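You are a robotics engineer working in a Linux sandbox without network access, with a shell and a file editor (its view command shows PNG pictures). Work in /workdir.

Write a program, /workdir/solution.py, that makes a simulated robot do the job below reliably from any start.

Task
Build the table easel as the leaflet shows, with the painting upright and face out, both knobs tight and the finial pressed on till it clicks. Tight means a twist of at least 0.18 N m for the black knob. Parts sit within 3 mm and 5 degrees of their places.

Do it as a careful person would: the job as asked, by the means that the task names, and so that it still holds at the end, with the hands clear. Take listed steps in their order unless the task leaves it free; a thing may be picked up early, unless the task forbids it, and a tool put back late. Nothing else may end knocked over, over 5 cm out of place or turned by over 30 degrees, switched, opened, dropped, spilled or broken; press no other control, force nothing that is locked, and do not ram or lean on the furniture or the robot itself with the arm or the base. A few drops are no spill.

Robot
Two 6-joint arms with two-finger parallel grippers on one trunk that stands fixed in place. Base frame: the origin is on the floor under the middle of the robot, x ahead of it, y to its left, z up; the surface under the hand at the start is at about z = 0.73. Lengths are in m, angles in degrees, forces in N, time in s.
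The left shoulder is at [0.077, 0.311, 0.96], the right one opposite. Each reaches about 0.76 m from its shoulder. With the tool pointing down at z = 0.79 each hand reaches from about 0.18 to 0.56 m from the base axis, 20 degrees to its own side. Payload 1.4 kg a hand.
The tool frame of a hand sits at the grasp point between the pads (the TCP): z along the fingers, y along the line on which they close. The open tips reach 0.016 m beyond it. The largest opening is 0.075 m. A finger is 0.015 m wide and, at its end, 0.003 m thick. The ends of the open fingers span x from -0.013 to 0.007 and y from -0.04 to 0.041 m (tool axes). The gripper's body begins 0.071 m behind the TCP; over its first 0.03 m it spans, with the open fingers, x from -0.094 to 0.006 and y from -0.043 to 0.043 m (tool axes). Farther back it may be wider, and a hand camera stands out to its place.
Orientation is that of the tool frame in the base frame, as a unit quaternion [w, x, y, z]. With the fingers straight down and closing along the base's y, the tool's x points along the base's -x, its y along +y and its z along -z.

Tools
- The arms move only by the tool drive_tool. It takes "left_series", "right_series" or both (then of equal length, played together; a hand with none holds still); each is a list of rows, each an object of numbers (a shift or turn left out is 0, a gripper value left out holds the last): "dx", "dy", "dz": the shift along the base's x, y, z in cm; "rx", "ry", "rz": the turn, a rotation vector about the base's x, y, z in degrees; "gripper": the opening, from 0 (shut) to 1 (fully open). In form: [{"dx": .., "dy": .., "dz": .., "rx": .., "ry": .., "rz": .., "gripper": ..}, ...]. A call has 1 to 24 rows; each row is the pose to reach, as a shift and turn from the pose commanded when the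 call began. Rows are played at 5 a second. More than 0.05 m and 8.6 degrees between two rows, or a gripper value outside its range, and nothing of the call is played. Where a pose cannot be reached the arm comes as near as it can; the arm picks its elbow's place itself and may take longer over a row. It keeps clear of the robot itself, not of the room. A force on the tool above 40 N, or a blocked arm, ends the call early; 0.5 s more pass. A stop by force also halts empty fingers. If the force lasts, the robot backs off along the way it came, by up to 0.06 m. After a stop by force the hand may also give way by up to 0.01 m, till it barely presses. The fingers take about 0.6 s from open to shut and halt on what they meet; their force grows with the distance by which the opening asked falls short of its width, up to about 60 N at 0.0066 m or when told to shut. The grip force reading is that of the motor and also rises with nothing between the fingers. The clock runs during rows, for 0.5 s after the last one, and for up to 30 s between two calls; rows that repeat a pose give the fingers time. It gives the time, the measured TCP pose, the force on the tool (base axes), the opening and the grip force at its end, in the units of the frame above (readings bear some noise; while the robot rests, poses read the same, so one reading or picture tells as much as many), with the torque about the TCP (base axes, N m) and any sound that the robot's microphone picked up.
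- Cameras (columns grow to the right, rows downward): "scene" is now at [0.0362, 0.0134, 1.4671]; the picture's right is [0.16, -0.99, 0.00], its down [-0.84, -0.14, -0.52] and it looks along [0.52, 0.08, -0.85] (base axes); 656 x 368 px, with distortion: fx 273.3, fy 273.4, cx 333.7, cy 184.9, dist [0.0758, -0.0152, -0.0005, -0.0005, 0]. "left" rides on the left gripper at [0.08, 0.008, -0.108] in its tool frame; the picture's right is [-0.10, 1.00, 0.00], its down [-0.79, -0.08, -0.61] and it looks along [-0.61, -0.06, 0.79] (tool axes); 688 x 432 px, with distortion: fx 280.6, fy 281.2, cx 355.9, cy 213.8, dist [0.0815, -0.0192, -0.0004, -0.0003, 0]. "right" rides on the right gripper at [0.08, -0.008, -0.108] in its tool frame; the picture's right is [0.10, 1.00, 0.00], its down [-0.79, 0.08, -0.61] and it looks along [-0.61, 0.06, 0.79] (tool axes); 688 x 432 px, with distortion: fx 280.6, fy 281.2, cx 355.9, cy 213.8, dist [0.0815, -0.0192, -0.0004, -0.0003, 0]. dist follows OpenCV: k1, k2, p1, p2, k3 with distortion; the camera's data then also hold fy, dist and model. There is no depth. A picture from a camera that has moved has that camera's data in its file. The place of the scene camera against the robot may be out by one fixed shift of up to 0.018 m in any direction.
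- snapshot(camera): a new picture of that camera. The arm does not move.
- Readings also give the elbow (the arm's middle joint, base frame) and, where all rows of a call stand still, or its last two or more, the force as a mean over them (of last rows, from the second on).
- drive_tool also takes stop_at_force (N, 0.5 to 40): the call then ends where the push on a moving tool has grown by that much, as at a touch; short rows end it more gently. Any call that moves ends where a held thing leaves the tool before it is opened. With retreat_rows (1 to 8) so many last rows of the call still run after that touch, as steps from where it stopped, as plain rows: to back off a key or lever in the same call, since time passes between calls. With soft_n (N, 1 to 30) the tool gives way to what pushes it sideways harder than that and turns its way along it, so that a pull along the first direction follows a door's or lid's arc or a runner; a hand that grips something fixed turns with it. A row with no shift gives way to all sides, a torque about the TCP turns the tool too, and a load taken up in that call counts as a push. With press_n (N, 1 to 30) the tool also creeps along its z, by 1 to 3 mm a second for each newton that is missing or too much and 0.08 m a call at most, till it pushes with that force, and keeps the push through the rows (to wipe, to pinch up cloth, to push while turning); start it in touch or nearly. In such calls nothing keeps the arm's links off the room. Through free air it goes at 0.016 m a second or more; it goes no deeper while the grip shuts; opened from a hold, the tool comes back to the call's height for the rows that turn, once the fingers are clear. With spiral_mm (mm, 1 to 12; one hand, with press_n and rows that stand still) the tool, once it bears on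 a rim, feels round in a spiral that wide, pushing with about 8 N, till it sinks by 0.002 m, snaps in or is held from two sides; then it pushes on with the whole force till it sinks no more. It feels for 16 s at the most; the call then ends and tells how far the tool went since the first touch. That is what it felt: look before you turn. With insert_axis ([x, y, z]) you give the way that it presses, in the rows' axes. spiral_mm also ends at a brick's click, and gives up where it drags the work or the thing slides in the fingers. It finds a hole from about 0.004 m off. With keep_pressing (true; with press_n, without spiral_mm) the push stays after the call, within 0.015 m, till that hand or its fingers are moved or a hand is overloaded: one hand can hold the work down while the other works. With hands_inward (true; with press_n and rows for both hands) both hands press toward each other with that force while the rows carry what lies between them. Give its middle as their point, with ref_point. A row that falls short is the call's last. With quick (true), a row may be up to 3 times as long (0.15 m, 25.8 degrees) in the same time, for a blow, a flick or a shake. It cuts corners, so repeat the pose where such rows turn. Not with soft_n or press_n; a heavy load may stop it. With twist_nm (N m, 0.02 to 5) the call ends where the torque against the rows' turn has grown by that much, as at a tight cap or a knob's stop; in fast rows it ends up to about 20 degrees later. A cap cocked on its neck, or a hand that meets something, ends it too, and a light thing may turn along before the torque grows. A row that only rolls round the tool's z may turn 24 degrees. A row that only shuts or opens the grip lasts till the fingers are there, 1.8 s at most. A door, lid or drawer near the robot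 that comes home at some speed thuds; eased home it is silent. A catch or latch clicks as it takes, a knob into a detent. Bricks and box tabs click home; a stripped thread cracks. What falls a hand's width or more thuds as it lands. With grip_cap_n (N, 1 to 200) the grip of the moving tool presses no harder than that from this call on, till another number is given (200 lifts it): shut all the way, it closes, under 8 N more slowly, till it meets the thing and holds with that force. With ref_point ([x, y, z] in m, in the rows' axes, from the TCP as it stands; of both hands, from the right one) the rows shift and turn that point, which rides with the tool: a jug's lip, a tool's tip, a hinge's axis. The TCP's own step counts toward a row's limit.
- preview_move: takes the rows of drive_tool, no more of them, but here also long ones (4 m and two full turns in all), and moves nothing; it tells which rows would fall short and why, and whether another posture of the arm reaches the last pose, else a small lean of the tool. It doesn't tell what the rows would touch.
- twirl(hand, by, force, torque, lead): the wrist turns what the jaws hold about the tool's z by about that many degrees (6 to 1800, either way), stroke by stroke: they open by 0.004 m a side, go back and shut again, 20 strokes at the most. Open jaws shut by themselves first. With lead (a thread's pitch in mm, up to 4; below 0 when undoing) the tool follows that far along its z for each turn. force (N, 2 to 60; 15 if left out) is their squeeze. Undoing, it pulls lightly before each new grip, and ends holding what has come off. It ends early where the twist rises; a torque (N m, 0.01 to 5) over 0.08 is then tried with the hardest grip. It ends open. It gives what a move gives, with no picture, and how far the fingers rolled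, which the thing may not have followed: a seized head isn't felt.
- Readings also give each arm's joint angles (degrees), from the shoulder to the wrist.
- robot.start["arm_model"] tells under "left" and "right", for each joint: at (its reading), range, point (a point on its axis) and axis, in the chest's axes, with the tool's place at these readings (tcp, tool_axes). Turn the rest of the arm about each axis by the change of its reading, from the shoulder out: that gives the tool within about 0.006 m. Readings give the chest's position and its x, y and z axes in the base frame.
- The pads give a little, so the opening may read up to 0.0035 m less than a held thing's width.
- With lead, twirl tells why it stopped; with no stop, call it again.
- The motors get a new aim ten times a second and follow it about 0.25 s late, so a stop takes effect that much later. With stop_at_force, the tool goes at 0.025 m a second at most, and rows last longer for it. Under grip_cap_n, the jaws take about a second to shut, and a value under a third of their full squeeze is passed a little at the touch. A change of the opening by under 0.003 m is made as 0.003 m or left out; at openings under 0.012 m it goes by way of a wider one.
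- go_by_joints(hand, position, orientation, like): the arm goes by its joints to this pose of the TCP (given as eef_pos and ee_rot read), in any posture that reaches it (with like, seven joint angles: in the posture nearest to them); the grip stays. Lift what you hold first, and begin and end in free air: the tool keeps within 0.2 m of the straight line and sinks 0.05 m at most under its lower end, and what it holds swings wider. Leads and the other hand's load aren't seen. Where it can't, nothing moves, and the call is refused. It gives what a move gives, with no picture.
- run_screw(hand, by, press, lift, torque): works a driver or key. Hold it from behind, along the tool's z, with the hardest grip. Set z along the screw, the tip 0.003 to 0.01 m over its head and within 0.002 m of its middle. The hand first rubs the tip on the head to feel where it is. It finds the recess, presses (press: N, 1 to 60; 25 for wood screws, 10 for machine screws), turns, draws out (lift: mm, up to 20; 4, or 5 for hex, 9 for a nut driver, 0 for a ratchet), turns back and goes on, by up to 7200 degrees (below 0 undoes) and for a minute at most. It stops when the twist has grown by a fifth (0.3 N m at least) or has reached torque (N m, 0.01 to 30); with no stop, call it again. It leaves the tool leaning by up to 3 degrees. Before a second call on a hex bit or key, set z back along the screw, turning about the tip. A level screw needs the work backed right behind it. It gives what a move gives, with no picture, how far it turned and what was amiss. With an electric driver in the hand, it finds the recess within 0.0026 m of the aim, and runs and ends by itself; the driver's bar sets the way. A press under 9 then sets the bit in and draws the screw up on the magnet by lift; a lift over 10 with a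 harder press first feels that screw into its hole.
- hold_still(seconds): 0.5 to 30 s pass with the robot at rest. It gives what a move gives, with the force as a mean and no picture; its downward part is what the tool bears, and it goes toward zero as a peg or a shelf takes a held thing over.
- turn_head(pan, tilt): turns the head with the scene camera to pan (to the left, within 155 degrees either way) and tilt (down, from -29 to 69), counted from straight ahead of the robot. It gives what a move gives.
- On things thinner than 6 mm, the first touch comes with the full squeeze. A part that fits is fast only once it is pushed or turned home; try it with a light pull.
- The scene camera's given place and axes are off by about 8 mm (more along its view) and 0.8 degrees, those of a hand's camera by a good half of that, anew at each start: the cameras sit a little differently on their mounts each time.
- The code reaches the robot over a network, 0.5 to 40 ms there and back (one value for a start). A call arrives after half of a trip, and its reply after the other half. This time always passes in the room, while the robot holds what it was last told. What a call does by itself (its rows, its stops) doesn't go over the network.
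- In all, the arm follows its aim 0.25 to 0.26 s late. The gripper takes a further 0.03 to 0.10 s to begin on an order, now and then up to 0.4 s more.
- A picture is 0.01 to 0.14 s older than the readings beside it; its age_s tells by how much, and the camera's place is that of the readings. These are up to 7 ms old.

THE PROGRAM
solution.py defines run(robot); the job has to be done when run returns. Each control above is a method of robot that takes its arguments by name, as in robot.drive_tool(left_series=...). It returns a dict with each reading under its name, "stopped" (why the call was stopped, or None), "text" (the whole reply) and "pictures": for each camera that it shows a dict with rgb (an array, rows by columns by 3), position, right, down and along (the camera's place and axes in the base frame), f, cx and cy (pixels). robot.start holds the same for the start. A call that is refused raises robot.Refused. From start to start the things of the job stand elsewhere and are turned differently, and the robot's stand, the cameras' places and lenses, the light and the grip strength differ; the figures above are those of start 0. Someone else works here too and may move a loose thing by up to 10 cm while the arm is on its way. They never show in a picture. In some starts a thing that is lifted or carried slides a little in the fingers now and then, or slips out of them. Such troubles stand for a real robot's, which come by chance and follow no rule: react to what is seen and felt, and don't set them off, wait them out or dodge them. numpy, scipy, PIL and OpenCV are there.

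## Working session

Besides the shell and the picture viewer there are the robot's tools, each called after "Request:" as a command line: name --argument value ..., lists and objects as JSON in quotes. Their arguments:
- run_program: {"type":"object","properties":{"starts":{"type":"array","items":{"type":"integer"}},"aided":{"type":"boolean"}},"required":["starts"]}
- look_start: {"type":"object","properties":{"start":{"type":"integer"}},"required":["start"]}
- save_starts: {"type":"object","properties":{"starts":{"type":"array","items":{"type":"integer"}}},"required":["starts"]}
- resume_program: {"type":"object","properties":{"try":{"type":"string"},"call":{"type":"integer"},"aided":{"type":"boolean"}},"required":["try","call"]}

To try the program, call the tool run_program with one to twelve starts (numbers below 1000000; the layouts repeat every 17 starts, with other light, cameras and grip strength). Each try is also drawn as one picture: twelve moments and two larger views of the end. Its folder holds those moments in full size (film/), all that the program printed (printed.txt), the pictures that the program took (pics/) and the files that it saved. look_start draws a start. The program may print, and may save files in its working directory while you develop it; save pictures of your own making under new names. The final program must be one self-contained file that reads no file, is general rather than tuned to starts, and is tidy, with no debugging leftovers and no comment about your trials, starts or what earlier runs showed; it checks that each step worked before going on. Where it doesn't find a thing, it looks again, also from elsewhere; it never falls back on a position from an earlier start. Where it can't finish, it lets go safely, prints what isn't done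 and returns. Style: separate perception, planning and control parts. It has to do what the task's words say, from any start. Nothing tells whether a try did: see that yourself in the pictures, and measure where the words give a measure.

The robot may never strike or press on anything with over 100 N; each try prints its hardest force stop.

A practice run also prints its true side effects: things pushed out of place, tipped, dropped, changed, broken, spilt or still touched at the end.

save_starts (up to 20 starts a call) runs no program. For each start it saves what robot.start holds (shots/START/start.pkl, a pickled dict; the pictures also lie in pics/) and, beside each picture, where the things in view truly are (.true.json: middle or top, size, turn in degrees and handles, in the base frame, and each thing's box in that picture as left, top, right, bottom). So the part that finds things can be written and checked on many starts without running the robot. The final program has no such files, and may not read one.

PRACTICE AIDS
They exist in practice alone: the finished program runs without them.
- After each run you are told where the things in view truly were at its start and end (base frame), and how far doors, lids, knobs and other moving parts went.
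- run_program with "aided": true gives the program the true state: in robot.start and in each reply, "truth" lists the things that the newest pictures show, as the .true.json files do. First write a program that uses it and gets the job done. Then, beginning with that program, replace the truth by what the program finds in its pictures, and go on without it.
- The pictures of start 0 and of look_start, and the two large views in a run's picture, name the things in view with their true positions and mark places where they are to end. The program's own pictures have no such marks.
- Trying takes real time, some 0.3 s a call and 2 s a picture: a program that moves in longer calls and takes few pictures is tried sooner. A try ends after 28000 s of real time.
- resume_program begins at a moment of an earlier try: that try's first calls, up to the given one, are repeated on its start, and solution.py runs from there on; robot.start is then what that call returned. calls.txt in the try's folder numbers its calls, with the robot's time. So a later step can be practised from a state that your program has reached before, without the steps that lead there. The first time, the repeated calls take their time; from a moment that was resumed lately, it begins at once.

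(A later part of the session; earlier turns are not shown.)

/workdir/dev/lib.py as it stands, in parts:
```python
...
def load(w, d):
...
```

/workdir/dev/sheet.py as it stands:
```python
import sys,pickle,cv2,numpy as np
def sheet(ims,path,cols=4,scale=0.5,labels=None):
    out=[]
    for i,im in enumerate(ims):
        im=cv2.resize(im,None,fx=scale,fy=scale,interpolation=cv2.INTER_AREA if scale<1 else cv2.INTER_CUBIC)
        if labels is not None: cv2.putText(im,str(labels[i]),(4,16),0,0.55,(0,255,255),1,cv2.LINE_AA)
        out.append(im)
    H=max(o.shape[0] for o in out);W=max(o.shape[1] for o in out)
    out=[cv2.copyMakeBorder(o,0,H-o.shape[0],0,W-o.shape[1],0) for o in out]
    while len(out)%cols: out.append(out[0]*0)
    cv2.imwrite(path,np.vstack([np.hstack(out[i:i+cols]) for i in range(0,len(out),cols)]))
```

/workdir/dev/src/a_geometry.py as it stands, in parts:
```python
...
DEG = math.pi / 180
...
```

Request:
run_program --starts '[1,7,9,11]' --aided true

```text
start 1: the program ran to its end; ended at 754 s after 395 calls; force stops 0; side effects: none; picture: runs/021_start1/film.png
truly, at the start (base frame, m): easel base middle [0.52, 0.063, 0.756], turned 80.0 degrees; easel upright middle [0.549, 0.236, 0.752], turned -86.0 degrees; stop peg middle [0.433, -0.109, 0.749], turned -90.0 degrees; brass collar middle [0.517, -0.147, 0.74], turned 167.0 degrees; easel upright middle [0.545, 0.289, 0.752], turned -86.0 degrees; stop peg middle [0.433, -0.159, 0.749], turned -90.0 degrees; brass collar middle [0.394, -0.249, 0.74], turned -120.0 degrees; easel mast middle [0.542, 0.345, 0.752], turned -86.0 degrees; easel ledge middle [0.595, 0.516, 0.752], turned 34.0 degrees; top rail middle [0.531, 0.408, 0.751], turned 4.0 degrees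; landscape painting middle [0.533, -0.309, 0.791], turned 180.0 degrees; canvas holder middle [0.63, -0.139, 0.746], turned 90.0 degrees; black knob middle [0.485, -0.225, 0.744], turned -34.0 degrees; walnut finial middle [0.365, -0.392, 0.741], turned 95.0 degrees; shipping label middle [0.383, 0.661, 0.805], turned -90.0 degrees; fittings board middle [0.533, -0.209, 0.745], turned -90.0 degrees
truly, at the end (base frame, m): easel base middle [0.416, 0.063, 0.756], turned -168.0 degrees; easel upright middle [0.356, 0.026, 0.869], turned -168.0 degrees; brass collar middle [0.517, -0.148, 0.74], turned 167.0 degrees; easel upright middle [0.486, 0.053, 0.869], turned -168.0 degrees; brass collar middle [0.394, -0.25, 0.74], turned -120.0 degrees; easel mast middle [0.421, 0.039, 0.87], turned -168.0 degrees; easel ledge middle [0.417, 0.057, 0.815], turned -168.0 degrees; top rail middle [0.531, 0.408, 0.751], turned 4.0 degrees; landscape painting middle [0.417, 0.054, 0.874], turned -168.0 degrees; canvas holder middle [0.63, -0.14, 0.746], turned 90.0 degrees; black knob middle [0.485, -0.226, 0.744], turned -34.0 degrees; fittings board middle [0.533, -0.21, 0.745], turned -90.0 degrees; glazing leaflet middle [0.837, -0.139, 0.863], turned -90.0 degrees; shipping label middle [0.383, 0.661, 0.805], turned -90.0 degrees; red team shirt middle [0.516, -0.489, 0.765], its own corners (two of the hem, then the upper outer ends) [[0.436, -0.483, 0.732], [0.515, -0.463, 0.731], [0.534, -0.587, 0.731], [0.456, -0.416, 0.733]], the middle of its top edge [0.608, -0.541, 0.732], 18% lying open; label feeder middle [0.409, 0.661, 0.767], turned -90.0 degrees
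, 2.7, 3.1] base [417.  63.] -168
 720.6   outlook 1.19 -> 0.55
 731.0   look left #383 6 bad: [] [('painting', 0.75, '[1.0 -0.7 -0.5|-0.1 -0.4 0.4]'), ('ledge', 0.71, '[-0.9 0.3 -0.8|0.5 0.4 -0.0]')]
 731.0   seen height -1.0 off [[0.4, -0.3, -0.0], [0.4, 0.0, 0.0]] rot [-1.5 -0.1  0.1] sd 1.22 F [2.9, 3.2, 2.5] base [417.  63.] -168
 731.0   outlook 1.22 -> 0.60
 735.2   look left #385 4 bad: [] [('painting', 0.74, '[0.1 0.6 0.4|0.2 0.1 -0.1]'), ('ledge', 0.7, '[-0.0 0.3 0.4|0.0 0.1 -0.1]')]
 735.2   seen height -1.0 off [[0.7, -0.1, -0.0], [0.7, 0.3, 0.0]] rot [-1.4 -0.1  0.1] sd 0.50 F [3.0, 2.4, 2.2] base [417.  63.] -168
 738.8   look right #388 7 bad: [] [('painting', 0.65, '[-0.1 1.1 0.6|-1.0 0.5 -0.0]')]
 738.8   look left #389 4 bad: [] [('painting', 0.78, '[1.0 -0.5 -0.4|-0.3 -0.2 -0.1]')]
 738.8   placed [0.8 1.3 -0.3|0.5 0.3 0.0]
 738.8   truth landscape painting [  0.9 -15.2  95.5] -168.0 11
 738.8 CHECKPOINT 389 painting
 738.8 STEP holder
 738.8  route holder 5.8 right other hand [ -0. -13.  -5.] [0.   0.38 0.92] [ 1. -0.  0.] [0.31 0.14 1.06]
 749.5   look right #392 2 bad: [] [('holder', 0.7, '[4.0 9.1 -3.9|-0.7 0.1 -0.7]')]
 751.5   look right #394 2 bad: [] [('holder', 0.77, '[-0.2 7.9 -0.9|0.1 -0.0 0.1]')]
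Traceback (most recent call last):
  File "solution.py", line 2780, in run
    if not w.at(st): do_step(w,rig,P,H,st)
                     ~~~~~~~^^^^^^^^^^^^^^
  File "solution.py", line 2762, in do_step
    try: return try_step(w,rig,P,H,st)
                ~~~~~~~~^^^^^^^^^^^^^^
  File "solution.py", line 2740, in try_step
    goal=goal_of(st,w.one('base').pose@EASEL);t=P.easiest(ts,goal)[0];T=H.bring(t,goal);w.relabel(t,inverse(T)@goal.pose)
                                                                        ~~~~~~~^^^^^^^^
  File "solution.py", line 2272, in bring
    self.take(route.hand, thing, route.grasp)
    ~~~~~~~~~^^^^^^^^^^^^^^^^^^^^^^^^^^^^^^^^
  File "solution.py", line 2228, in take
    self.reach(hand, thing.pose @ tool)
    ~~~~~~~~~~^^^^^^^^^^^^^^^^^^^^^^^^^
  File "solution.py", line 2210, in reach
    self.rig.line(hand, aim, 0.04)
    ~~~~~~~~~~~~~^^^^^^^^^^^^^^^^^
  File "solution.py", line 2120, in line
    self.follow(hand, hand.joints_to_reach(np.array(tools)), **options)
    ~~~~~~~~~~~^^^^^^^^^^^^^^^^^^^^^^^^^^^^^^^^^^^^^^^^^^^^^^^^^^^^^^^^
  File "solution.py", line 2088, in follow
    raise Setback(f"the {hand.name} arm cannot reach that far")
<run_path>.Setback: the right arm cannot reach that far

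start 7: the program ran to its end; ended at 990 s after 542 calls; force stops 0; side effects: te knob is still touched; picture: runs/021_start7/film.png
truly, at the start (base frame, m): easel base middle [0.513, 0.111, 0.756], turned 6.0 degrees; easel upright middle [0.53, 0.244, 0.752], turned -90.0 degrees; stop peg middle [0.433, -0.109, 0.749], turned -90.0 degrees; brass collar middle [0.374, -0.106, 0.734], turned 118.0 degrees; easel upright middle [0.53, 0.298, 0.752], turned -90.0 degrees; stop peg middle [0.433, -0.159, 0.749], turned -90.0 degrees; brass collar middle [0.466, -0.346, 0.74], turned 149.0 degrees; easel mast middle [0.531, 0.354, 0.752], turned -90.0 degrees; easel ledge middle [0.467, 0.509, 0.753], turned -166.0 degrees; top rail middle [0.525, 0.417, 0.751], turned 0.0 degrees; landscape painting middle [0.533, -0.309, 0.791], turned 180.0 degrees; canvas holder middle [0.63, -0.139, 0.746], turned 90.0 degrees; black knob middle [0.417, -0.199, 0.744], turned 11.0 degrees; black knob middle [0.6, -0.226, 0.744], turned -96.0 degrees; walnut finial middle [0.54, -0.274, 0.747], turned 177.0 degrees; shipping label middle [0.383, 0.661, 0.805], turned -90.0 degrees
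truly, at the end (base frame, m): easel base middle [0.438, 0.065, 0.756], turned -167.0 degrees; easel upright middle [0.378, 0.026, 0.869], turned -167.0 degrees; brass collar middle [0.381, 0.004, 0.98], turned 85.0 degrees; easel upright middle [0.505, 0.055, 0.869], turned -167.0 degrees; brass collar middle [0.508, 0.034, 0.98], turned -162.0 degrees; easel mast middle [0.442, 0.04, 0.87], turned -167.0 degrees; easel ledge middle [0.439, 0.058, 0.815], turned -167.0 degrees; top rail middle [0.444, 0.021, 0.968], turned 13.0 degrees; landscape painting middle [0.44, 0.056, 0.874], turned -167.0 degrees; canvas holder middle [0.441, 0.036, 0.931], turned -167.0 degrees; black knob middle [0.417, -0.199, 0.744], turned 11.0 degrees; black knob middle [0.508, 0.031, 0.998], turned -113.0 degrees; walnut finial middle [0.54, -0.27, 0.747], turned 110.0 degrees; shipping label middle [0.383, 0.661, 0.805], turned -90.0 degrees; fittings board middle [0.533, -0.21, 0.745], turned -90.0 degrees; label feeder middle [0.409, 0.661, 0.767], turned -90.0 degrees
0 1.6|0.0 -0.0 -0.1]')]
 975.5   look left #535 5 bad: [] [('knob', 0.79, '[-0.1 -0.0 -0.2|-0.1 0.1 -0.0]')]
 975.5   placed [0.6 2.5 6.0|-0.1 -0.0 -0.6]
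 975.5 CHECKPOINT 535 threaded
 975.5 spins [ -15. -120.] right tilt 45.00000000000001 [-0.    7.07 10.83]
 983.2   seen height 6.2 off [[0.3, -0.4, 0.0]] rot [ 0.4  0.  -0. ] sd 0.48 F [8.5, 5.1, 3.6] base [438.  65.] -167
 988.4   stroke 44 [1.8 1.0 -3.2|0.8 -1.9 6.0] T -0.10 0.0403
 988.4   look right #540 10 bad: [] [('knob', 0.6, '[-3.4 -2.9 3.2|-0.0 0.4 -0.6]'), ('upright', 0.75, '[-6.9 -3.3 3.4|-0.1 0.8 -0.4]')]
 988.4   seen height 6.0 off [[0.4, -0.5, 0.0]] rot [ 0.5 -0.3 -0.1] sd 0.42 F [-4.8, -1.2, -0.5] base [440.  68.] -167
 988.4   truth black knob [-65.7   2.8 223.6] -114.0 11
 990.1   stroke -105 [-5.9 2.9 -5.0|2.8 -0.6 111.9] T -0.13 0.0266
Traceback (most recent call last):
  File "solution.py", line 2780, in run
    if not w.at(st): do_step(w,rig,P,H,st)
                     ~~~~~~~^^^^^^^^^^^^^^
  File "solution.py", line 2762, in do_step
    try: return try_step(w,rig,P,H,st)
                ~~~~~~~~^^^^^^^^^^^^^^
  File "solution.py", line 2742, in try_step
    if st.kind.name=='knob': checkpoint(rig,'threaded');Tightening(H,st,t).run()
                                                        ~~~~~~~~~~~~~~~~~~~~~~^^
  File "solution.py", line 2619, in run
    self.stroke(spins.mean() + wrap(self.spin - spins.mean()), spins[0], self.height, opening=open_wide)
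    ~~~~~~~~~~~^^^^^^^^^^^^^^^^^^^^^^^^^^^^^^^^^^^^^^^^^^^^^^^^^^^^^^^^^^^^^^^^^^^^^^^^^^^^^^^^^^^^^^^^^
  File "solution.py", line 2541, in stroke
    self.rig.follow(self.hand, self.hand.joints_to_reach(np.array(tools)), free=False, **options)
    ~~~~~~~~~~~~~~~^^^^^^^^^^^^^^^^^^^^^^^^^^^^^^^^^^^^^^^^^^^^^^^^^^^^^^^^^^^^^^^^^^^^^^^^^^^^^^
  File "solution.py", line 2097, in follow
    self.send(hand, aims, **options)
    ~~~~~~~~~^^^^^^^^^^^^^^^^^^^^^^^
  File "solution.py", line 2075, in send
    self.take_in(self.robot.drive_tool(**{f"{hand.name}_series": rows}, **options))
                 ~~~~~~~~~~~~~~~~~~~~~^^^^^^^^^^^^^^^^^^^^^^^^^^^^^^^^^^^^^^^^^^^^
  File "solution.py", line 2663, in f
    r = getattr(s._r, k)(*a, **kw); s.count += 1; CLOCK[0] = r.get("clock", CLOCK[0])
Refused: row 1 steps farther than a row can; nothing moved

start 9: the program ran to its end; ended at 238 s after 122 calls; force stops 0; side effects: te mast is still touched; picture: runs/021_start9/film.png
truly, at the start (base frame, m): easel base middle [0.48, -0.126, 0.756], turned -93.0 degrees; easel upright middle [0.567, 0.021, 0.752], turned -91.0 degrees; stop peg middle [0.43, -0.297, 0.749], turned -91.0 degrees; brass collar middle [0.553, -0.558, 0.734], turned 30.0 degrees; easel upright middle [0.568, 0.075, 0.752], turned -91.0 degrees; stop peg middle [0.429, -0.347, 0.749], turned -91.0 degrees; brass collar middle [0.419, -0.454, 0.74], turned -176.0 degrees; easel mast middle [0.57, 0.131, 0.752], turned -91.0 degrees; easel ledge middle [0.567, 0.326, 0.749], turned 168.0 degrees; top rail middle [0.628, 0.186, 0.75], turned -6.0 degrees; landscape painting middle [0.527, -0.499, 0.791], turned 179.0 degrees; canvas holder middle [0.627, -0.33, 0.746], turned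 89.0 degrees; black knob middle [0.416, -0.394, 0.744], turned 115.0 degrees; black knob middle [0.492, -0.407, 0.744], turned -26.0 degrees; walnut finial middle [0.551, -0.379, 0.747], turned 33.0 degrees; shipping label middle [0.383, 0.461, 0.805], turned -90.0 degrees
truly, at the end (base frame, m): easel base middle [0.319, -0.092, 0.756], turned 132.0 degrees; easel upright middle [0.567, 0.021, 0.752], turned -91.0 degrees; stop peg middle [0.43, -0.297, 0.749], turned -91.0 degrees; easel upright middle [0.568, 0.075, 0.752], turned -91.0 degrees; stop peg middle [0.429, -0.347, 0.749], turned -91.0 degrees; brass collar middle [0.419, -0.454, 0.74], turned -176.0 degrees; easel mast middle [0.292, -0.112, 0.912], turned -49.0 degrees; easel ledge middle [0.567, 0.326, 0.749], turned 168.0 degrees; top rail middle [0.628, 0.186, 0.75], turned -6.0 degrees; landscape painting middle [0.527, -0.499, 0.791], turned 179.0 degrees; canvas holder middle [0.627, -0.33, 0.746], turned 89.0 degrees; black knob middle [0.416, -0.394, 0.744], turned 115.0 degrees; black knob middle [0.492, -0.407, 0.744], turned -26.0 degrees; walnut finial middle [0.551, -0.379, 0.747], turned 33.0 degrees; ribbed parts board middle [0.565, 0.149, 0.737], turned -91.0 degrees; fittings board middle [0.529, -0.399, 0.745], turned -91.0 degrees
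-0.4] sd 0.36 F [-1.5, 1.7, 6.1] base [319. -92.] 132
 224.6   move to 44.0: height 44.0 off [[1.6, 7.5, -0.0]] rot [ 1.9 -0.7 -0.7] sd 0.79 F [2.3, 1.9, -3.0] base [319. -92.] 132
 226.4   move to 38.0: height 41.0 off [[3.9, 3.5, -0.0]] rot [ 1.4 -1.1 -0.2] sd 0.77 F [0.3, -2.0, 1.2] base [319. -92.] 132
 228.5   move to 25.0: height 32.0 off [[3.8, 4.7, -0.0]] rot [ 1.9 -0.9 -0.2] sd 0.84 F [-0.5, 2.2, 9.2] base [319. -92.] 132
 228.5   look right #115 5 bad: [] [('mast', 0.71, '[0.0 0.1 -0.0|0.0 -0.0 -0.1]'), ('base', 0.81, '[-0.3 -0.4 0.2|-0.1 0.0 -0.1]')]
 228.5   look left #116 3 bad: [] [('mast', 0.72, '[0.3 0.1 0.0|0.0 -0.0 0.0]'), ('base', 0.82, '[0.0 0.0 -0.0|-0.0 0.0 -0.0]')]
 228.5   seen height 31.9 off [[4.4, 5.2, 0.0]] rot [ 2.  -1.  -0.2] sd 0.37 F [-0.5, 2.2, 9.2] base [319. -92.] 132
 231.2   move to 44.0: height 44.0 off [[4.5, 5.1, -0.0]] rot [ 1.6 -1.3 -0.4] sd 0.71 F [3.0, 5.5, -2.2] base [319. -92.] 132
 232.9   move to 38.0: height 40.2 off [[6.2, 3.8, -0.0]] rot [ 1.4 -1.5 -0.3] sd 0.71 F [-0.5, 0.3, 3.7] base [319. -92.] 132
 235.1   move to 25.0: height 32.4 off [[4.7, 5.5, -0.0]] rot [ 1.7 -1.1 -0.3] sd 0.82 F [-1.7, 0.1, 7.3] base [319. -92.] 132
 235.1   look right #120 5 bad: [] [('mast', 0.71, '[-0.1 0.0 -0.0|0.0 -0.0 -0.1]'), ('base', 0.82, '[-1.0 0.0 0.1|-0.0 0.1 -0.1]')]
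 235.1   look left #121 3 bad: [] [('mast', 0.72, '[0.3 0.1 -0.0|0.0 -0.0 0.0]'), ('base', 0.82, '[0.2 0.0 -0.0|0.0 0.0 -0.0]')]
 235.1   seen height 32.3 off [[5.7, 5.6, -0.0]] rot [ 1.7 -1.3 -0.3] sd 0.36 F [-1.7, 0.1, 7.3] base [319. -92.] 132
 237.7   move to 44.0: height 43.8 off [[6.0, 5.3, -0.0]] rot [ 1.8 -1.5 -0.3] sd 0.79 F [0.9, 3.4, -2.3] base [319. -92.] 132
Traceback (most recent call last):
  File "solution.py", line 2780, in run
    if not w.at(st): do_step(w,rig,P,H,st)
                     ~~~~~~~^^^^^^^^^^^^^^
  File "solution.py", line 2762, in do_step
    try: return try_step(w,rig,P,H,st)
                ~~~~~~~~^^^^^^^^^^^^^^
  File "solution.py", line 2741, in try_step
    t.width;checkpoint(rig,'holding '+st.name) ;FITTINGS.get(st.kind.name,Fitting)(H,st,t).run()
                                                ~~~~~~~~~~~~~~~~~~~~~~~~~~~~~~~~~~~~~~~~~~~~~~^^
  File "solution.py", line 2452, in run
    self.enter(min(7 * MM, self.step.travel))
    ~~~~~~~~~~^^^^^^^^^^^^^^^^^^^^^^^^^^^^^^^
  File "solution.py", line 2411, in enter
    raise Setback(f"the {self.step.name} does not go in")
<run_path>.Setback: the mast does not go in

start 11: the program ran to its end; ended at 1432 s after 758 calls; force stops 0; side effects: none; picture: runs/021_start11/film.png
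truly, at the start (base frame, m): easel base middle [0.544, 0.04, 0.756], turned -88.0 degrees; easel upright middle [0.577, 0.199, 0.752], turned -89.0 degrees; stop peg middle [0.483, -0.159, 0.749], turned -90.0 degrees; brass collar middle [0.54, -0.229, 0.74], turned -132.0 degrees; easel upright middle [0.576, 0.253, 0.752], turned -89.0 degrees; stop peg middle [0.483, -0.209, 0.749], turned -90.0 degrees; brass collar middle [0.56, -0.292, 0.74], turned -147.0 degrees; easel mast middle [0.577, 0.309, 0.752], turned -89.0 degrees; easel ledge middle [0.635, 0.444, 0.753], turned 173.0 degrees; top rail middle [0.57, 0.372, 0.751], turned 1.0 degrees; landscape painting middle [0.583, -0.359, 0.791], turned 180.0 degrees; canvas holder middle [0.68, -0.189, 0.746], turned 90.0 degrees; black knob middle [0.545, -0.407, 0.742], turned -81.0 degrees; black knob middle [0.635, -0.27, 0.744], turned 77.0 degrees; walnut finial middle [0.636, -0.319, 0.747], turned 141.0 degrees; shipping label middle [0.433, 0.611, 0.805], turned -90.0 degrees
truly, at the end (base frame, m): easel base middle [0.448, -0.04, 0.756], turned 84.0 degrees; easel upright middle [0.43, 0.028, 0.869], turned 84.0 degrees; easel upright middle [0.416, -0.103, 0.869], turned 84.0 degrees; stop peg middle [0.425, -0.104, 0.798], turned 70.0 degrees; brass collar middle [0.409, 0.031, 0.979], turned -147.0 degrees; easel mast middle [0.423, -0.037, 0.87], turned 84.0 degrees; easel ledge middle [0.441, -0.04, 0.815], turned 84.0 degrees; top rail middle [0.404, -0.036, 0.968], turned -96.0 degrees; landscape painting middle [0.438, -0.042, 0.874], turned 84.0 degrees; canvas holder middle [0.419, -0.038, 0.931], turned 84.0 degrees; black knob middle [0.556, -0.437, 0.742], turned -75.0 degrees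; black knob middle [0.394, -0.101, 0.992], turned 19.0 degrees; walnut finial middle [0.641, -0.345, 0.747], turned -147.0 degrees; shipping label middle [0.433, 0.611, 0.805], turned -90.0 degrees; label feeder middle [0.459, 0.611, 0.767], turned -90.0 degrees; red team shirt middle [0.566, -0.539, 0.765], its own corners (two of the hem, then the upper outer ends) [[0.486, -0.533, 0.732], [0.565, -0.513, 0.731], [0.584, -0.637, 0.731], [0.506, -0.466, 0.733]], the middle of its top edge [0.658, -0.591, 0.732], 18% lying open
 by the amount asked; the commanded pose is now the measured one T 0.14 clock: 1377.3
left_eef_pos: [0.2825, 0.4462, 1.0309]
left_ee_rot: [0.077, -0.091, 0.992, 0.038]
left_wrist_force: [0.8, 0.8, 0.5]
left_torque: [-0.01, -0.02, 0.0]
left_grip_width: 0.0392
left_finger_f
1379.2   stroke -4 [0.9 -3.2 -2.4|-1.4 0.8 2.5] T 0.70 0.0265
1382.5   seen height 0.5 off [[-0.2, -0.1, 0.0]] rot [0.3 0.1 0. ] sd 0.64 F [-6.8, -8.5, -6.4] base [338. -35.] 167
1382.5   truth black knob [-66.3   2.  218.4] 19.0 10
1382.5 CHECKPOINT 724 left knob
1382.5 STEP right knob
1387.8 resync [-0.01  0.16 -0.18  0.18 -0.07 -0.12]
1388.6 resync [-0.05 -0.05  0.04 -0.05 -0.16 -0.03]
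1388.6  route knob 3.0 right goal [-7.  0. 16.] [ 0.61 -0.   -0.79] [ 0.  1. -0.] [ 0.26 -0.06  0.98]
1392.4   look right #729 3 bad: ['board', 'finial'] [('knob', 0.61, '[1.4 1.7 0.9|0.0 -0.7 -0.7]')]
1394.7   look right #731 3 bad: ['board', 'finial'] [('knob', 0.62, '[-5.4 -0.5 -5.7|-0.5 1.5 0.6]')]
1398.9   reach [-0.6 1.3 -8.8|-0.3 -0.1 -1.0]
1402.4   reach [2.1 1.4 -10.2|-0.5 0.3 -1.0]
1405.8   reach [0.7 -1.4 -9.0|0.1 0.6 -1.1]
1409.3   reach [-4.9 5.0 -5.7|-1.1 0.0 -0.0]
1410.2   grip 0.02 0.028 52.1
1413.5 MISSING the knob is not where it was
1417.0 REFOUND {'name': 'black knob', 'centre': [0.556, -0.437, 0.742], 'size': [0.028, 0.028, 0.016], 'yaw': -75.0, 'tilt': 20, 'foot_top_z': [0.729, 0.755]}
1417.0 STEP right knob
1417.0  route knob 2.4 right goal [-3. -5. 17.] [ 0.25  0.43 -0.87] [-0.87  0.5  -0.  ] [ 0.26 -0.06  0.98]
1420.6   look right #748 3 bad: ['knob', 'finial'] [('knob', 0.0, '[2.8 1.1 1.0|-0.0 -1.0 0.8]')]
1420.6 MISSING the knob is not where it was
1424.4 REFOUND {'name': 'black knob', 'centre': [0.556, -0.437, 0.742], 'size': [0.028, 0.028, 0.016], 'yaw': -75.0, 'tilt': 20, 'foot_top_z': [0.729, 0.755]}
1424.4 STEP right knob
1424.4  route knob 2.4 right goal [-3. -5. 17.] [ 0.25  0.43 -0.87] [-0.87  0.5  -0.  ] [ 0.26 -0.06  0.98]
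1428.0   look right #754 3 bad: ['knob'] [('knob', 0.0, '[3.6 -0.4 -0.1|0.1 -0.3 -1.0]')]
1428.0 MISSING the knob is not where it was
1431.8 REFOUND {'name': 'black knob', 'centre': [0.556, -0.437, 0.742], 'size': [0.028, 0.028, 0.016], 'yaw': -75.0, 'tilt': 20, 'foot_top_z': [0.729, 0.755]}
Traceback (most recent call last):
  File "solution.py", line 2780, in run
    if not w.at(st): do_step(w,rig,P,H,st)
                     ~~~~~~~^^^^^^^^^^^^^^
  File "solution.py", line 2764, in do_step
    raise Setback('gave up')
<run_path>.Setback: gave up
```

```bash
cd /workdir && tail -5 runs/021_start7/calls.txt | cut -c1-260; cat > dev/tr.py <<'E'
from tools import *
import sys
tr=pickle.load(open(f'/workdir/runs/{sys.argv[1]}/trace.pkl','rb'))
t0,t1=float(sys.argv[2]),float(sys.argv[3])
for t in tr:
    if t[0]=='move' and t0<=t[7]['clock']<=t1:
        r=t[7];extra=[l for l in r['text'].split('\n') if not any(l.startswith(k) for k in('clock','left_','right_','chest','head pan'))]
        print(r['clock'],t[1],'q',(t[5]/DEG).round(),'miss',((t[3][-1]-t[5])/DEG).round(1),r['stopped'],extra)
E
cd dev; python tr.py 021_start7 983 991; python tr.py 021_start9 222 238; python tr.py 021_start11 1360 1384
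```

```text
537 983.2 s drive_tool
538 985.5 s drive_tool
539 988.4 s drive_tool
540 988.5 s snapshot
541 990.1 s drive_tool
983.2 right q [29. 21. 80. 27. 68. -0.] miss [ 2.3 -0.7  1.3 -0.6  8.6  5.8] None ["right joints allow a turn about the tool's z of: [120.0, -120.0]"]
985.5 right q [30. 29. 76. 23. 69.  1.] miss [ 1.9 -0.9  0.7  0.5  8.3  5.6] None ["right joints allow a turn about the tool's z of: [120.0, -120.0]"]
988.4 right q [ 23.  62.  16.  77.  34. -57.] miss [  0.4 -15.7  30.3 -22.8   3.1   9.4] None ["right joints allow a turn about the tool's z of: [0.0, 0.0]"]
990.1 right q [ 23.  61.  18.  76.  34. -57.] miss [ 17.9 -11.1  14.7 -10.2  81.  113.2] None ["right hand out of reach, approached as far as the arm can: row 1 (row 1: the arm can't take that pose from this posture; short by 0.017 m and 5.0 degrees)", "right joints allow a turn about the tool's z of: [0.0, -60.0]"]
222.0 right q [ 61.  12. 116.  54. 117. -66.] miss [ 0.2  0.3  1.9 -3.3  1.3  0.1] None ["right joints allow a turn about the tool's z of: [200.0, -50.0]"]
224.6 right q [ 61.  10. 115.  58. 117. -66.] miss [ 0.5 -0.6  1.2 -2.1  1.4  0. ] None ["right joints allow a turn about the tool's z of: [200.0, -50.0]"]
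226.4 right q [ 61.  11. 116.  56. 117. -67.] miss [ 0.4 -0.2  1.5 -2.1  1.6  0.7] None ["right joints allow a turn about the tool's z of: [200.0, -50.0]"]
228.5 right q [ 61.  12. 116.  55. 117. -67.] miss [ 0.3  0.1  2.2 -3.6  1.6  0.4] None ["right joints allow a turn about the tool's z of: [200.0, -50.0]"]
231.2 right q [ 61.  10. 115.  57. 117. -67.] miss [ 0.4 -0.4  1.1 -1.6  1.8  0.4] None ["right joints allow a turn about the tool's z of: [200.0, -50.0]"]
232.9 right q [ 61.  11. 116.  56. 117. -67.] miss [ 0.3 -0.1  1.5 -2.1  1.9  0.5] None ["right joints allow a turn about the tool's z of: [200.0, -50.0]"]
235.1 right q [ 61.  12. 117.  54. 117. -67.] miss [ 0.2  0.6  1.8 -3.4  1.7  0.2] None ["right joints allow a turn about the tool's z of: [200.0, -50.0]"]
237.7 right q [ 61.  10. 115.  57. 117. -67.] miss [ 0.5 -0.5  1.4 -1.8  2.   0.4] None ["right joints allow a turn about the tool's z of: [200.0, -50.0]"]
1363.0 right q [ 18.  22.  78.  77.  49. -87.] miss [ 0.  -0.8  0.4 -0.3 -0.4  0.5] None ["right joints allow a turn about the tool's z of: [210.0, -20.0]"]
1379.2 right q [ 34.  21.  77.  76. 112.  83.] miss [-0.1 -0.1 -0.6  1.3 -1.3  2.5] None ["right joints allow a turn about the tool's z of: [30.0, -210.0]"]
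1382.5 right q [ 37.  21.  67.  87. 112.  89.] miss [-0.4 -0.1 -0.1  0.1 -0.2 -0.4] None ["right joints allow a turn about the tool's z of: [20.0, -10.0]"]
```

View /workdir/runs/021_start11/film.png

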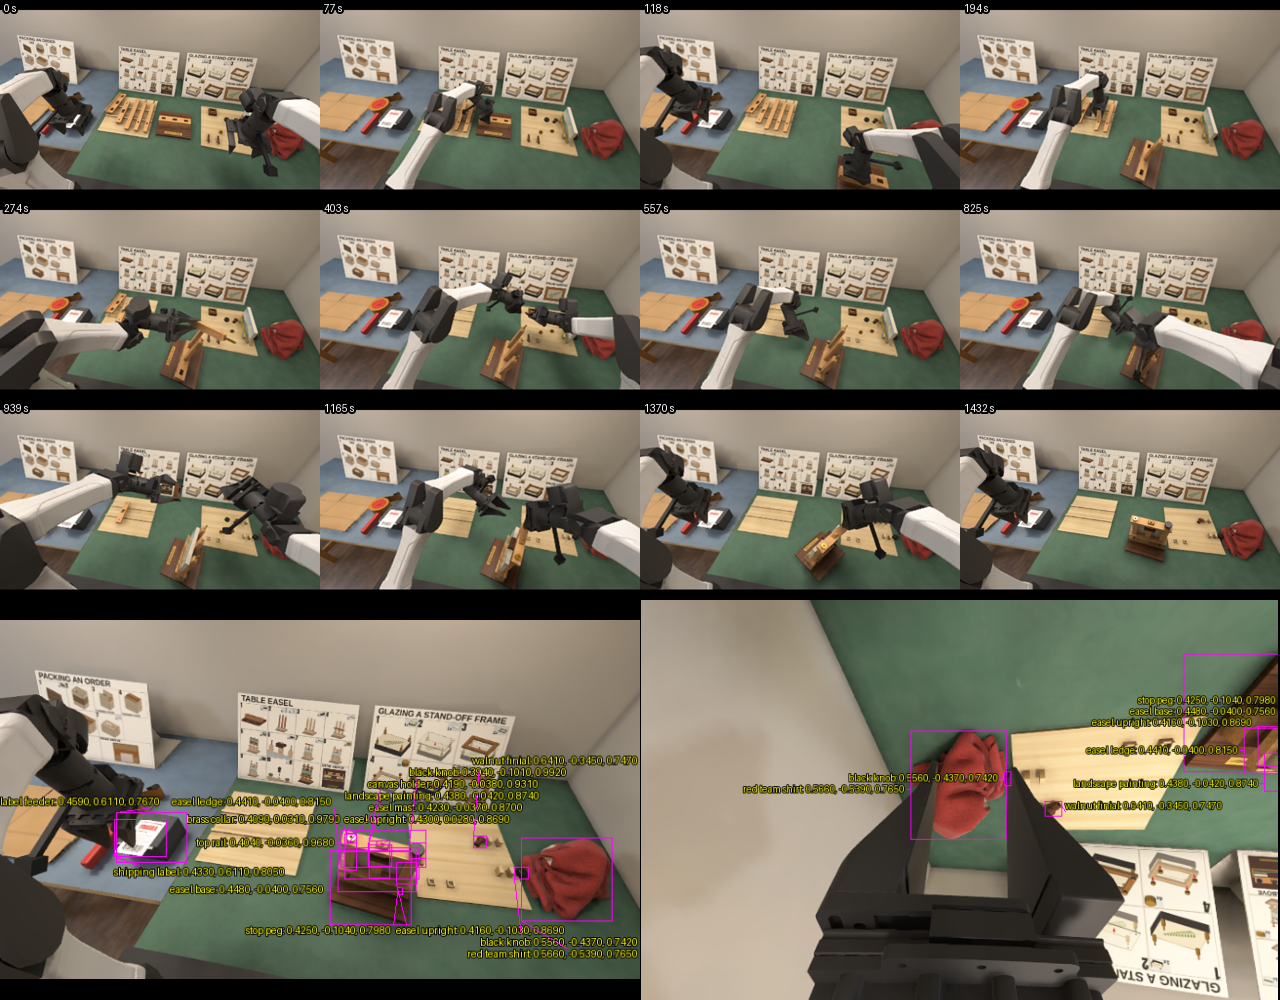

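```bash
cd /workdir/dev; for s in 1 7 9 11; do echo == $s; python tr.py 021_start$s 0 9999 | grep -v "None \[\"[a-z]* joints allow[^\"]*\"\]$" | cut -c1-330 | head -8; done; python tr.py 021_start7 960 984 | cut -c1-110; python tr.py 021_start9 120 160 | cut -c1-110 | head -30; grep -n "MISSING\|resync\|STEP" ../runs/021_start9/printed.txt | head; awk '/STEP left knob/,0' ../runs/021_start11/printed.txt | grep -v "look\|outlook" | cut -c1-140 | sed -n '1,22p;62,84p'
```

```text
== 1
== 7
971.5 right q [ 43.  33.  66.  37. 121.  45.] miss [  1.1   6.4 -12.1  12.8   5.1  10.2] None ['right hand out of reach, approached as far as the arm can: row 20 (row 20: the arm would meet the other arm; short by 0.001 m and 3.0 degrees)', "right joints allow a turn about the tool's z of: [70.0, 0.0]"]
990.1 right q [ 23.  61.  18.  76.  34. -57.] miss [ 17.9 -11.1  14.7 -10.2  81.  113.2] None ["right hand out of reach, approached as far as the arm can: row 1 (row 1: the arm can't take that pose from this posture; short by 0.017 m and 5.0 degrees)", "right joints allow a turn about the tool's z of: [0.0, -60.0]"]
== 9
== 11
1179.1 right q [ 41.  21.  68.  87. 119.  91.] miss [ 0.3  0.6 -1.7  1.9  0.3  0.5] None ['right hand out of reach, approached as far as the arm can: row 8 (row 8: joint 4 at its end (1 is at the shoulder); short by 0.003 m and 0.0 degrees)', "right joints allow a turn about the tool's z of: [20.0, -10.0]"]
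961.9 left q [ 11.  12. 120. -10.  67.  84.] miss [ 0.1 -0.1 -0.1  0.3  0.3 -0.1] None ["left joints allow a t
966.8 left q [ 19.   9. 107.  -5.  74.  -9.] miss [-0.2  0.1  0.3 -0.4 -0.4  0. ] None ["left joints allow a t
971.5 right q [ 43.  33.  66.  37. 121.  45.] miss [  1.1   6.4 -12.1  12.8   5.1  10.2] None ['right hand out
975.5 right q [ 42.  32.  64.  37. 116.  39.] miss [  1.1   3.7 -10.6  10.4   5.5   7.9] None ["right joints a
979.9 left q [-30.  -0.  92.  78.  90. -20.] miss [-0.   0.   0.2  0.1 -0.1  0.2] None ["left joints allow a t
983.2 right q [29. 21. 80. 27. 68. -0.] miss [ 2.3 -0.7  1.3 -0.6  8.6  5.8] None ["right joints allow a turn 
120.8 left q [ 23.  44. 100.  -3. 103.  15.] miss [-0.1  0.1  0.2 -0.4  0.3 -0.2] None ["left joints allow a t
122.6 left q [ 22.  46.  99.  -4. 103.  15.] miss [ 0.2 -0.1  0.   0.3 -0.   0.3] None ["left joints allow a t
124.3 left q [ 23.  43. 102.  -3. 103.  16.] miss [ 0.2 -0.  -0.1 -0.2  0.1 -0.2] None ["left joints allow a t
126.3 left q [ 22.  46.  99.  -4. 103.  15.] miss [ 0.1 -0.  -0.1 -0.1  0.   0.5] None ["left joints allow a t
129.4 left q [ 23.  42.  99.   2. 103.  15.] miss [-0.1 -0.1 -0.1 -0.5 -0.  -0. ] None ["left joints allow a t
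135.3 left q [ 34.  19. 134. -25.  50. -75.] miss [-0.   0.2 -0.  -0.3 -0.6 -0. ] None ["left joints allow a t
140.9 right q [ 13.  26. 118.  10.  27.   1.] miss [ 0.5 -0.5 -2.1  5.4  2.5 -2.3] None ["right joints allow a
143.0 right q [ 16.  26. 120.   2.  28.   7.] miss [ 0.4 -0.2 -1.9  5.5  2.9 -2. ] None ["right joints allow a
145.1 right q [ 18.  27. 121.  -3.  30.  10.] miss [ 0.3 -0.3 -2.1  5.6  2.1 -2.2] None ["right joints allow a
146.6 right q [ 19.  28. 121.  -6.  30.  11.] miss [ 0.2 -0.2 -2.1  6.5  2.  -1.4] None ["right joints allow a
148.4 right q [ 16.  27. 121.  -1.  30.   8.] miss [ 0.7 -0.5 -1.8  5.6  1.  -1.8] None ["right joints allow a
150.3 right q [ 19.  28. 121.  -4.  30.  12.] miss [ 0.2 -0.  -1.5  4.8  1.8 -2.1] None ["right joints allow a
152.1 right q [ 17.  27. 120.   0.  30.   7.] miss [ 0.4 -0.3 -1.   4.8  0.8 -1.1] None ["right joints allow a
154.0 right q [ 19.  28. 120.  -4.  31.  12.] miss [ 0.3 -0.1 -0.7  4.7  1.6 -2. ] None ["right joints allow a
155.9 right q [ 17.  26. 120.  -0.  30.   8.] miss [ 0.1 -0.2 -1.   5.5  0.9 -1.5] None ["right joints allow a
157.8 right q [ 19.  28. 120.  -4.  30.  11.] miss [ 0.3 -0.  -0.3  3.7  1.8 -1.2] None ["right joints allow a
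20:  43.5 STEP base
96: 105.7 STEP mast
1122.9 STEP left knob
1122.9  route knob 3.0 right goal [-2.  8. 18.] [ 0.16 -0.59 -0.79] [ 0.97  0.26 -0.  ] [ 0.39 -0.09  0.98]
1140.7   reach [1.4 0.5 0.3|-0.0 0.1 -0.2]
1141.6   grip 0.0262 0.028 52.0
1143.8  route knob 1.5 right goal [-2.  9. 17.] [ 0.16 -0.59 -0.79] [0.97 0.26 0.  ] [ 0.39 -0.09  0.98]
1143.8 CHECKPOINT 639 holding left knob
1151.3   move to 20.0: height 21.7 off [[0.3, -1.2, 0.0]] rot [0.1 0.2 0. ] sd 1.40 F [11.0, -1.4, 3.9] base [339. -35.] 167
1151.3   seen height 21.4 off [[0.7, -3.8, 0.0]] rot [-0.9 -0.7 -0.4] sd 2.68 F [11.0, -1.4, 3.9] base [339. -35.] 167
1156.4   seen height 21.7 off [[0.0, -3.0, 0.0]] rot [-0.7 -0.4 -0.5] sd 0.46 F [9.8, -1.2, 3.9] base [339. -35.] 167
1158.7   move to 14.0: height 13.7 off [[-0.5, 0.0, -0.0]] rot [ 0.1  0.1 -0.3] sd 0.60 F [10.4, 0.0, 3.5] base [339. -35.] 167
1160.6   move to 4.0: height 7.9 off [[0.1, -2.3, 0.0]] rot [-0.9 -0.4 -0.2] sd 0.68 F [8.6, -1.7, 7.0] base [339. -35.] 167
1160.6   seen height 8.2 off [[0.4, -0.9, 0.0]] rot [-0.5 -0.2 -0.6] sd 0.41 F [8.6, -1.7, 7.0] base [339. -34.] 167
1168.5   stroke -157 [0.6 -1.6 1.5|-0.5 -0.2 0.6] T 0.13 0.0262
1168.5   seen height 5.8 off [[-1.1, 0.4, -0.0]] rot [  -0.3   -1.  -156.9] sd 0.73 F [-5.6, -8.2, -4.1] base [339. -35.] 167
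1175.5   seen height 6.0 off [[-0.5, 0.4, -0.0]] rot [  -0.3   -0.3 -157.1] sd 0.40 F [-5.8, -7.7, -4.5] base [339. -35.] 167
1179.1   placed [-0.3 1.2 6.2|0.0 0.1 0.2]
1179.1 CHECKPOINT 658 threaded
1179.1 spins [-330.  -487.5] right tilt 29.99999999999999 [-0.    6.1  12.56]
1188.1   seen height 6.0 off [[-0.4, -0.1, 0.0]] rot [0.3 0.2 0.1] sd 0.25 F [7.0, 3.2, 4.5] base [339. -35.] 167
1194.3   stroke 74 [0.7 2.0 -3.9|0.4 -0.5 -0.1] T -0.09 0.0402
1194.3   seen height 6.0 off [[-0.4, -0.1, 0.0]] rot [0.3 0.2 0.1] sd 0.25 F [-9.9, -0.6, -4.1] base [339. -35.] 167
1194.3   truth black knob [-66.8   3.1 223.6] 26.0 10
left_grip_width: 0.0392
left_finger_f
1379.2   stroke -4 [0.9 -3.2 -2.4|-1.4 0.8 2.5] T 0.70 0.0265
1382.5   seen height 0.5 off [[-0.2, -0.1, 0.0]] rot [0.3 0.1 0. ] sd 0.64 F [-6.8, -8.5, -6.4] base [338. -35.] 167
1382.5   truth black knob [-66.3   2.  218.4] 19.0 10
1382.5 CHECKPOINT 724 left knob
1382.5 STEP right knob
1387.8 resync [-0.01  0.16 -0.18  0.18 -0.07 -0.12]
1388.6 resync [-0.05 -0.05  0.04 -0.05 -0.16 -0.03]
1388.6  route knob 3.0 right goal [-7.  0. 16.] [ 0.61 -0.   -0.79] [ 0.  1. -0.] [ 0.26 -0.06  0.98]
1398.9   reach [-0.6 1.3 -8.8|-0.3 -0.1 -1.0]
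1402.4   reach [2.1 1.4 -10.2|-0.5 0.3 -1.0]
1405.8   reach [0.7 -1.4 -9.0|0.1 0.6 -1.1]
1409.3   reach [-4.9 5.0 -5.7|-1.1 0.0 -0.0]
1410.2   grip 0.02 0.028 52.1
1413.5 MISSING the knob is not where it was
1417.0 REFOUND {'name': 'black knob', 'centre': [0.556, -0.437, 0.742], 'size': [0.028, 0.028, 0.016], 'yaw': -75.0, 'tilt': 20, 'foot_top_z
1417.0 STEP right knob
1417.0  route knob 2.4 right goal [-3. -5. 17.] [ 0.25  0.43 -0.87] [-0.87  0.5  -0.  ] [ 0.26 -0.06  0.98]
1420.6 MISSING the knob is not where it was
1424.4 REFOUND {'name': 'black knob', 'centre': [0.556, -0.437, 0.742], 'size': [0.028, 0.028, 0.016], 'yaw': -75.0, 'tilt': 20, 'foot_top_z
1424.4 STEP right knob
1424.4  route knob 2.4 right goal [-3. -5. 17.] [ 0.25  0.43 -0.87] [-0.87  0.5  -0.  ] [ 0.26 -0.06  0.98]
```

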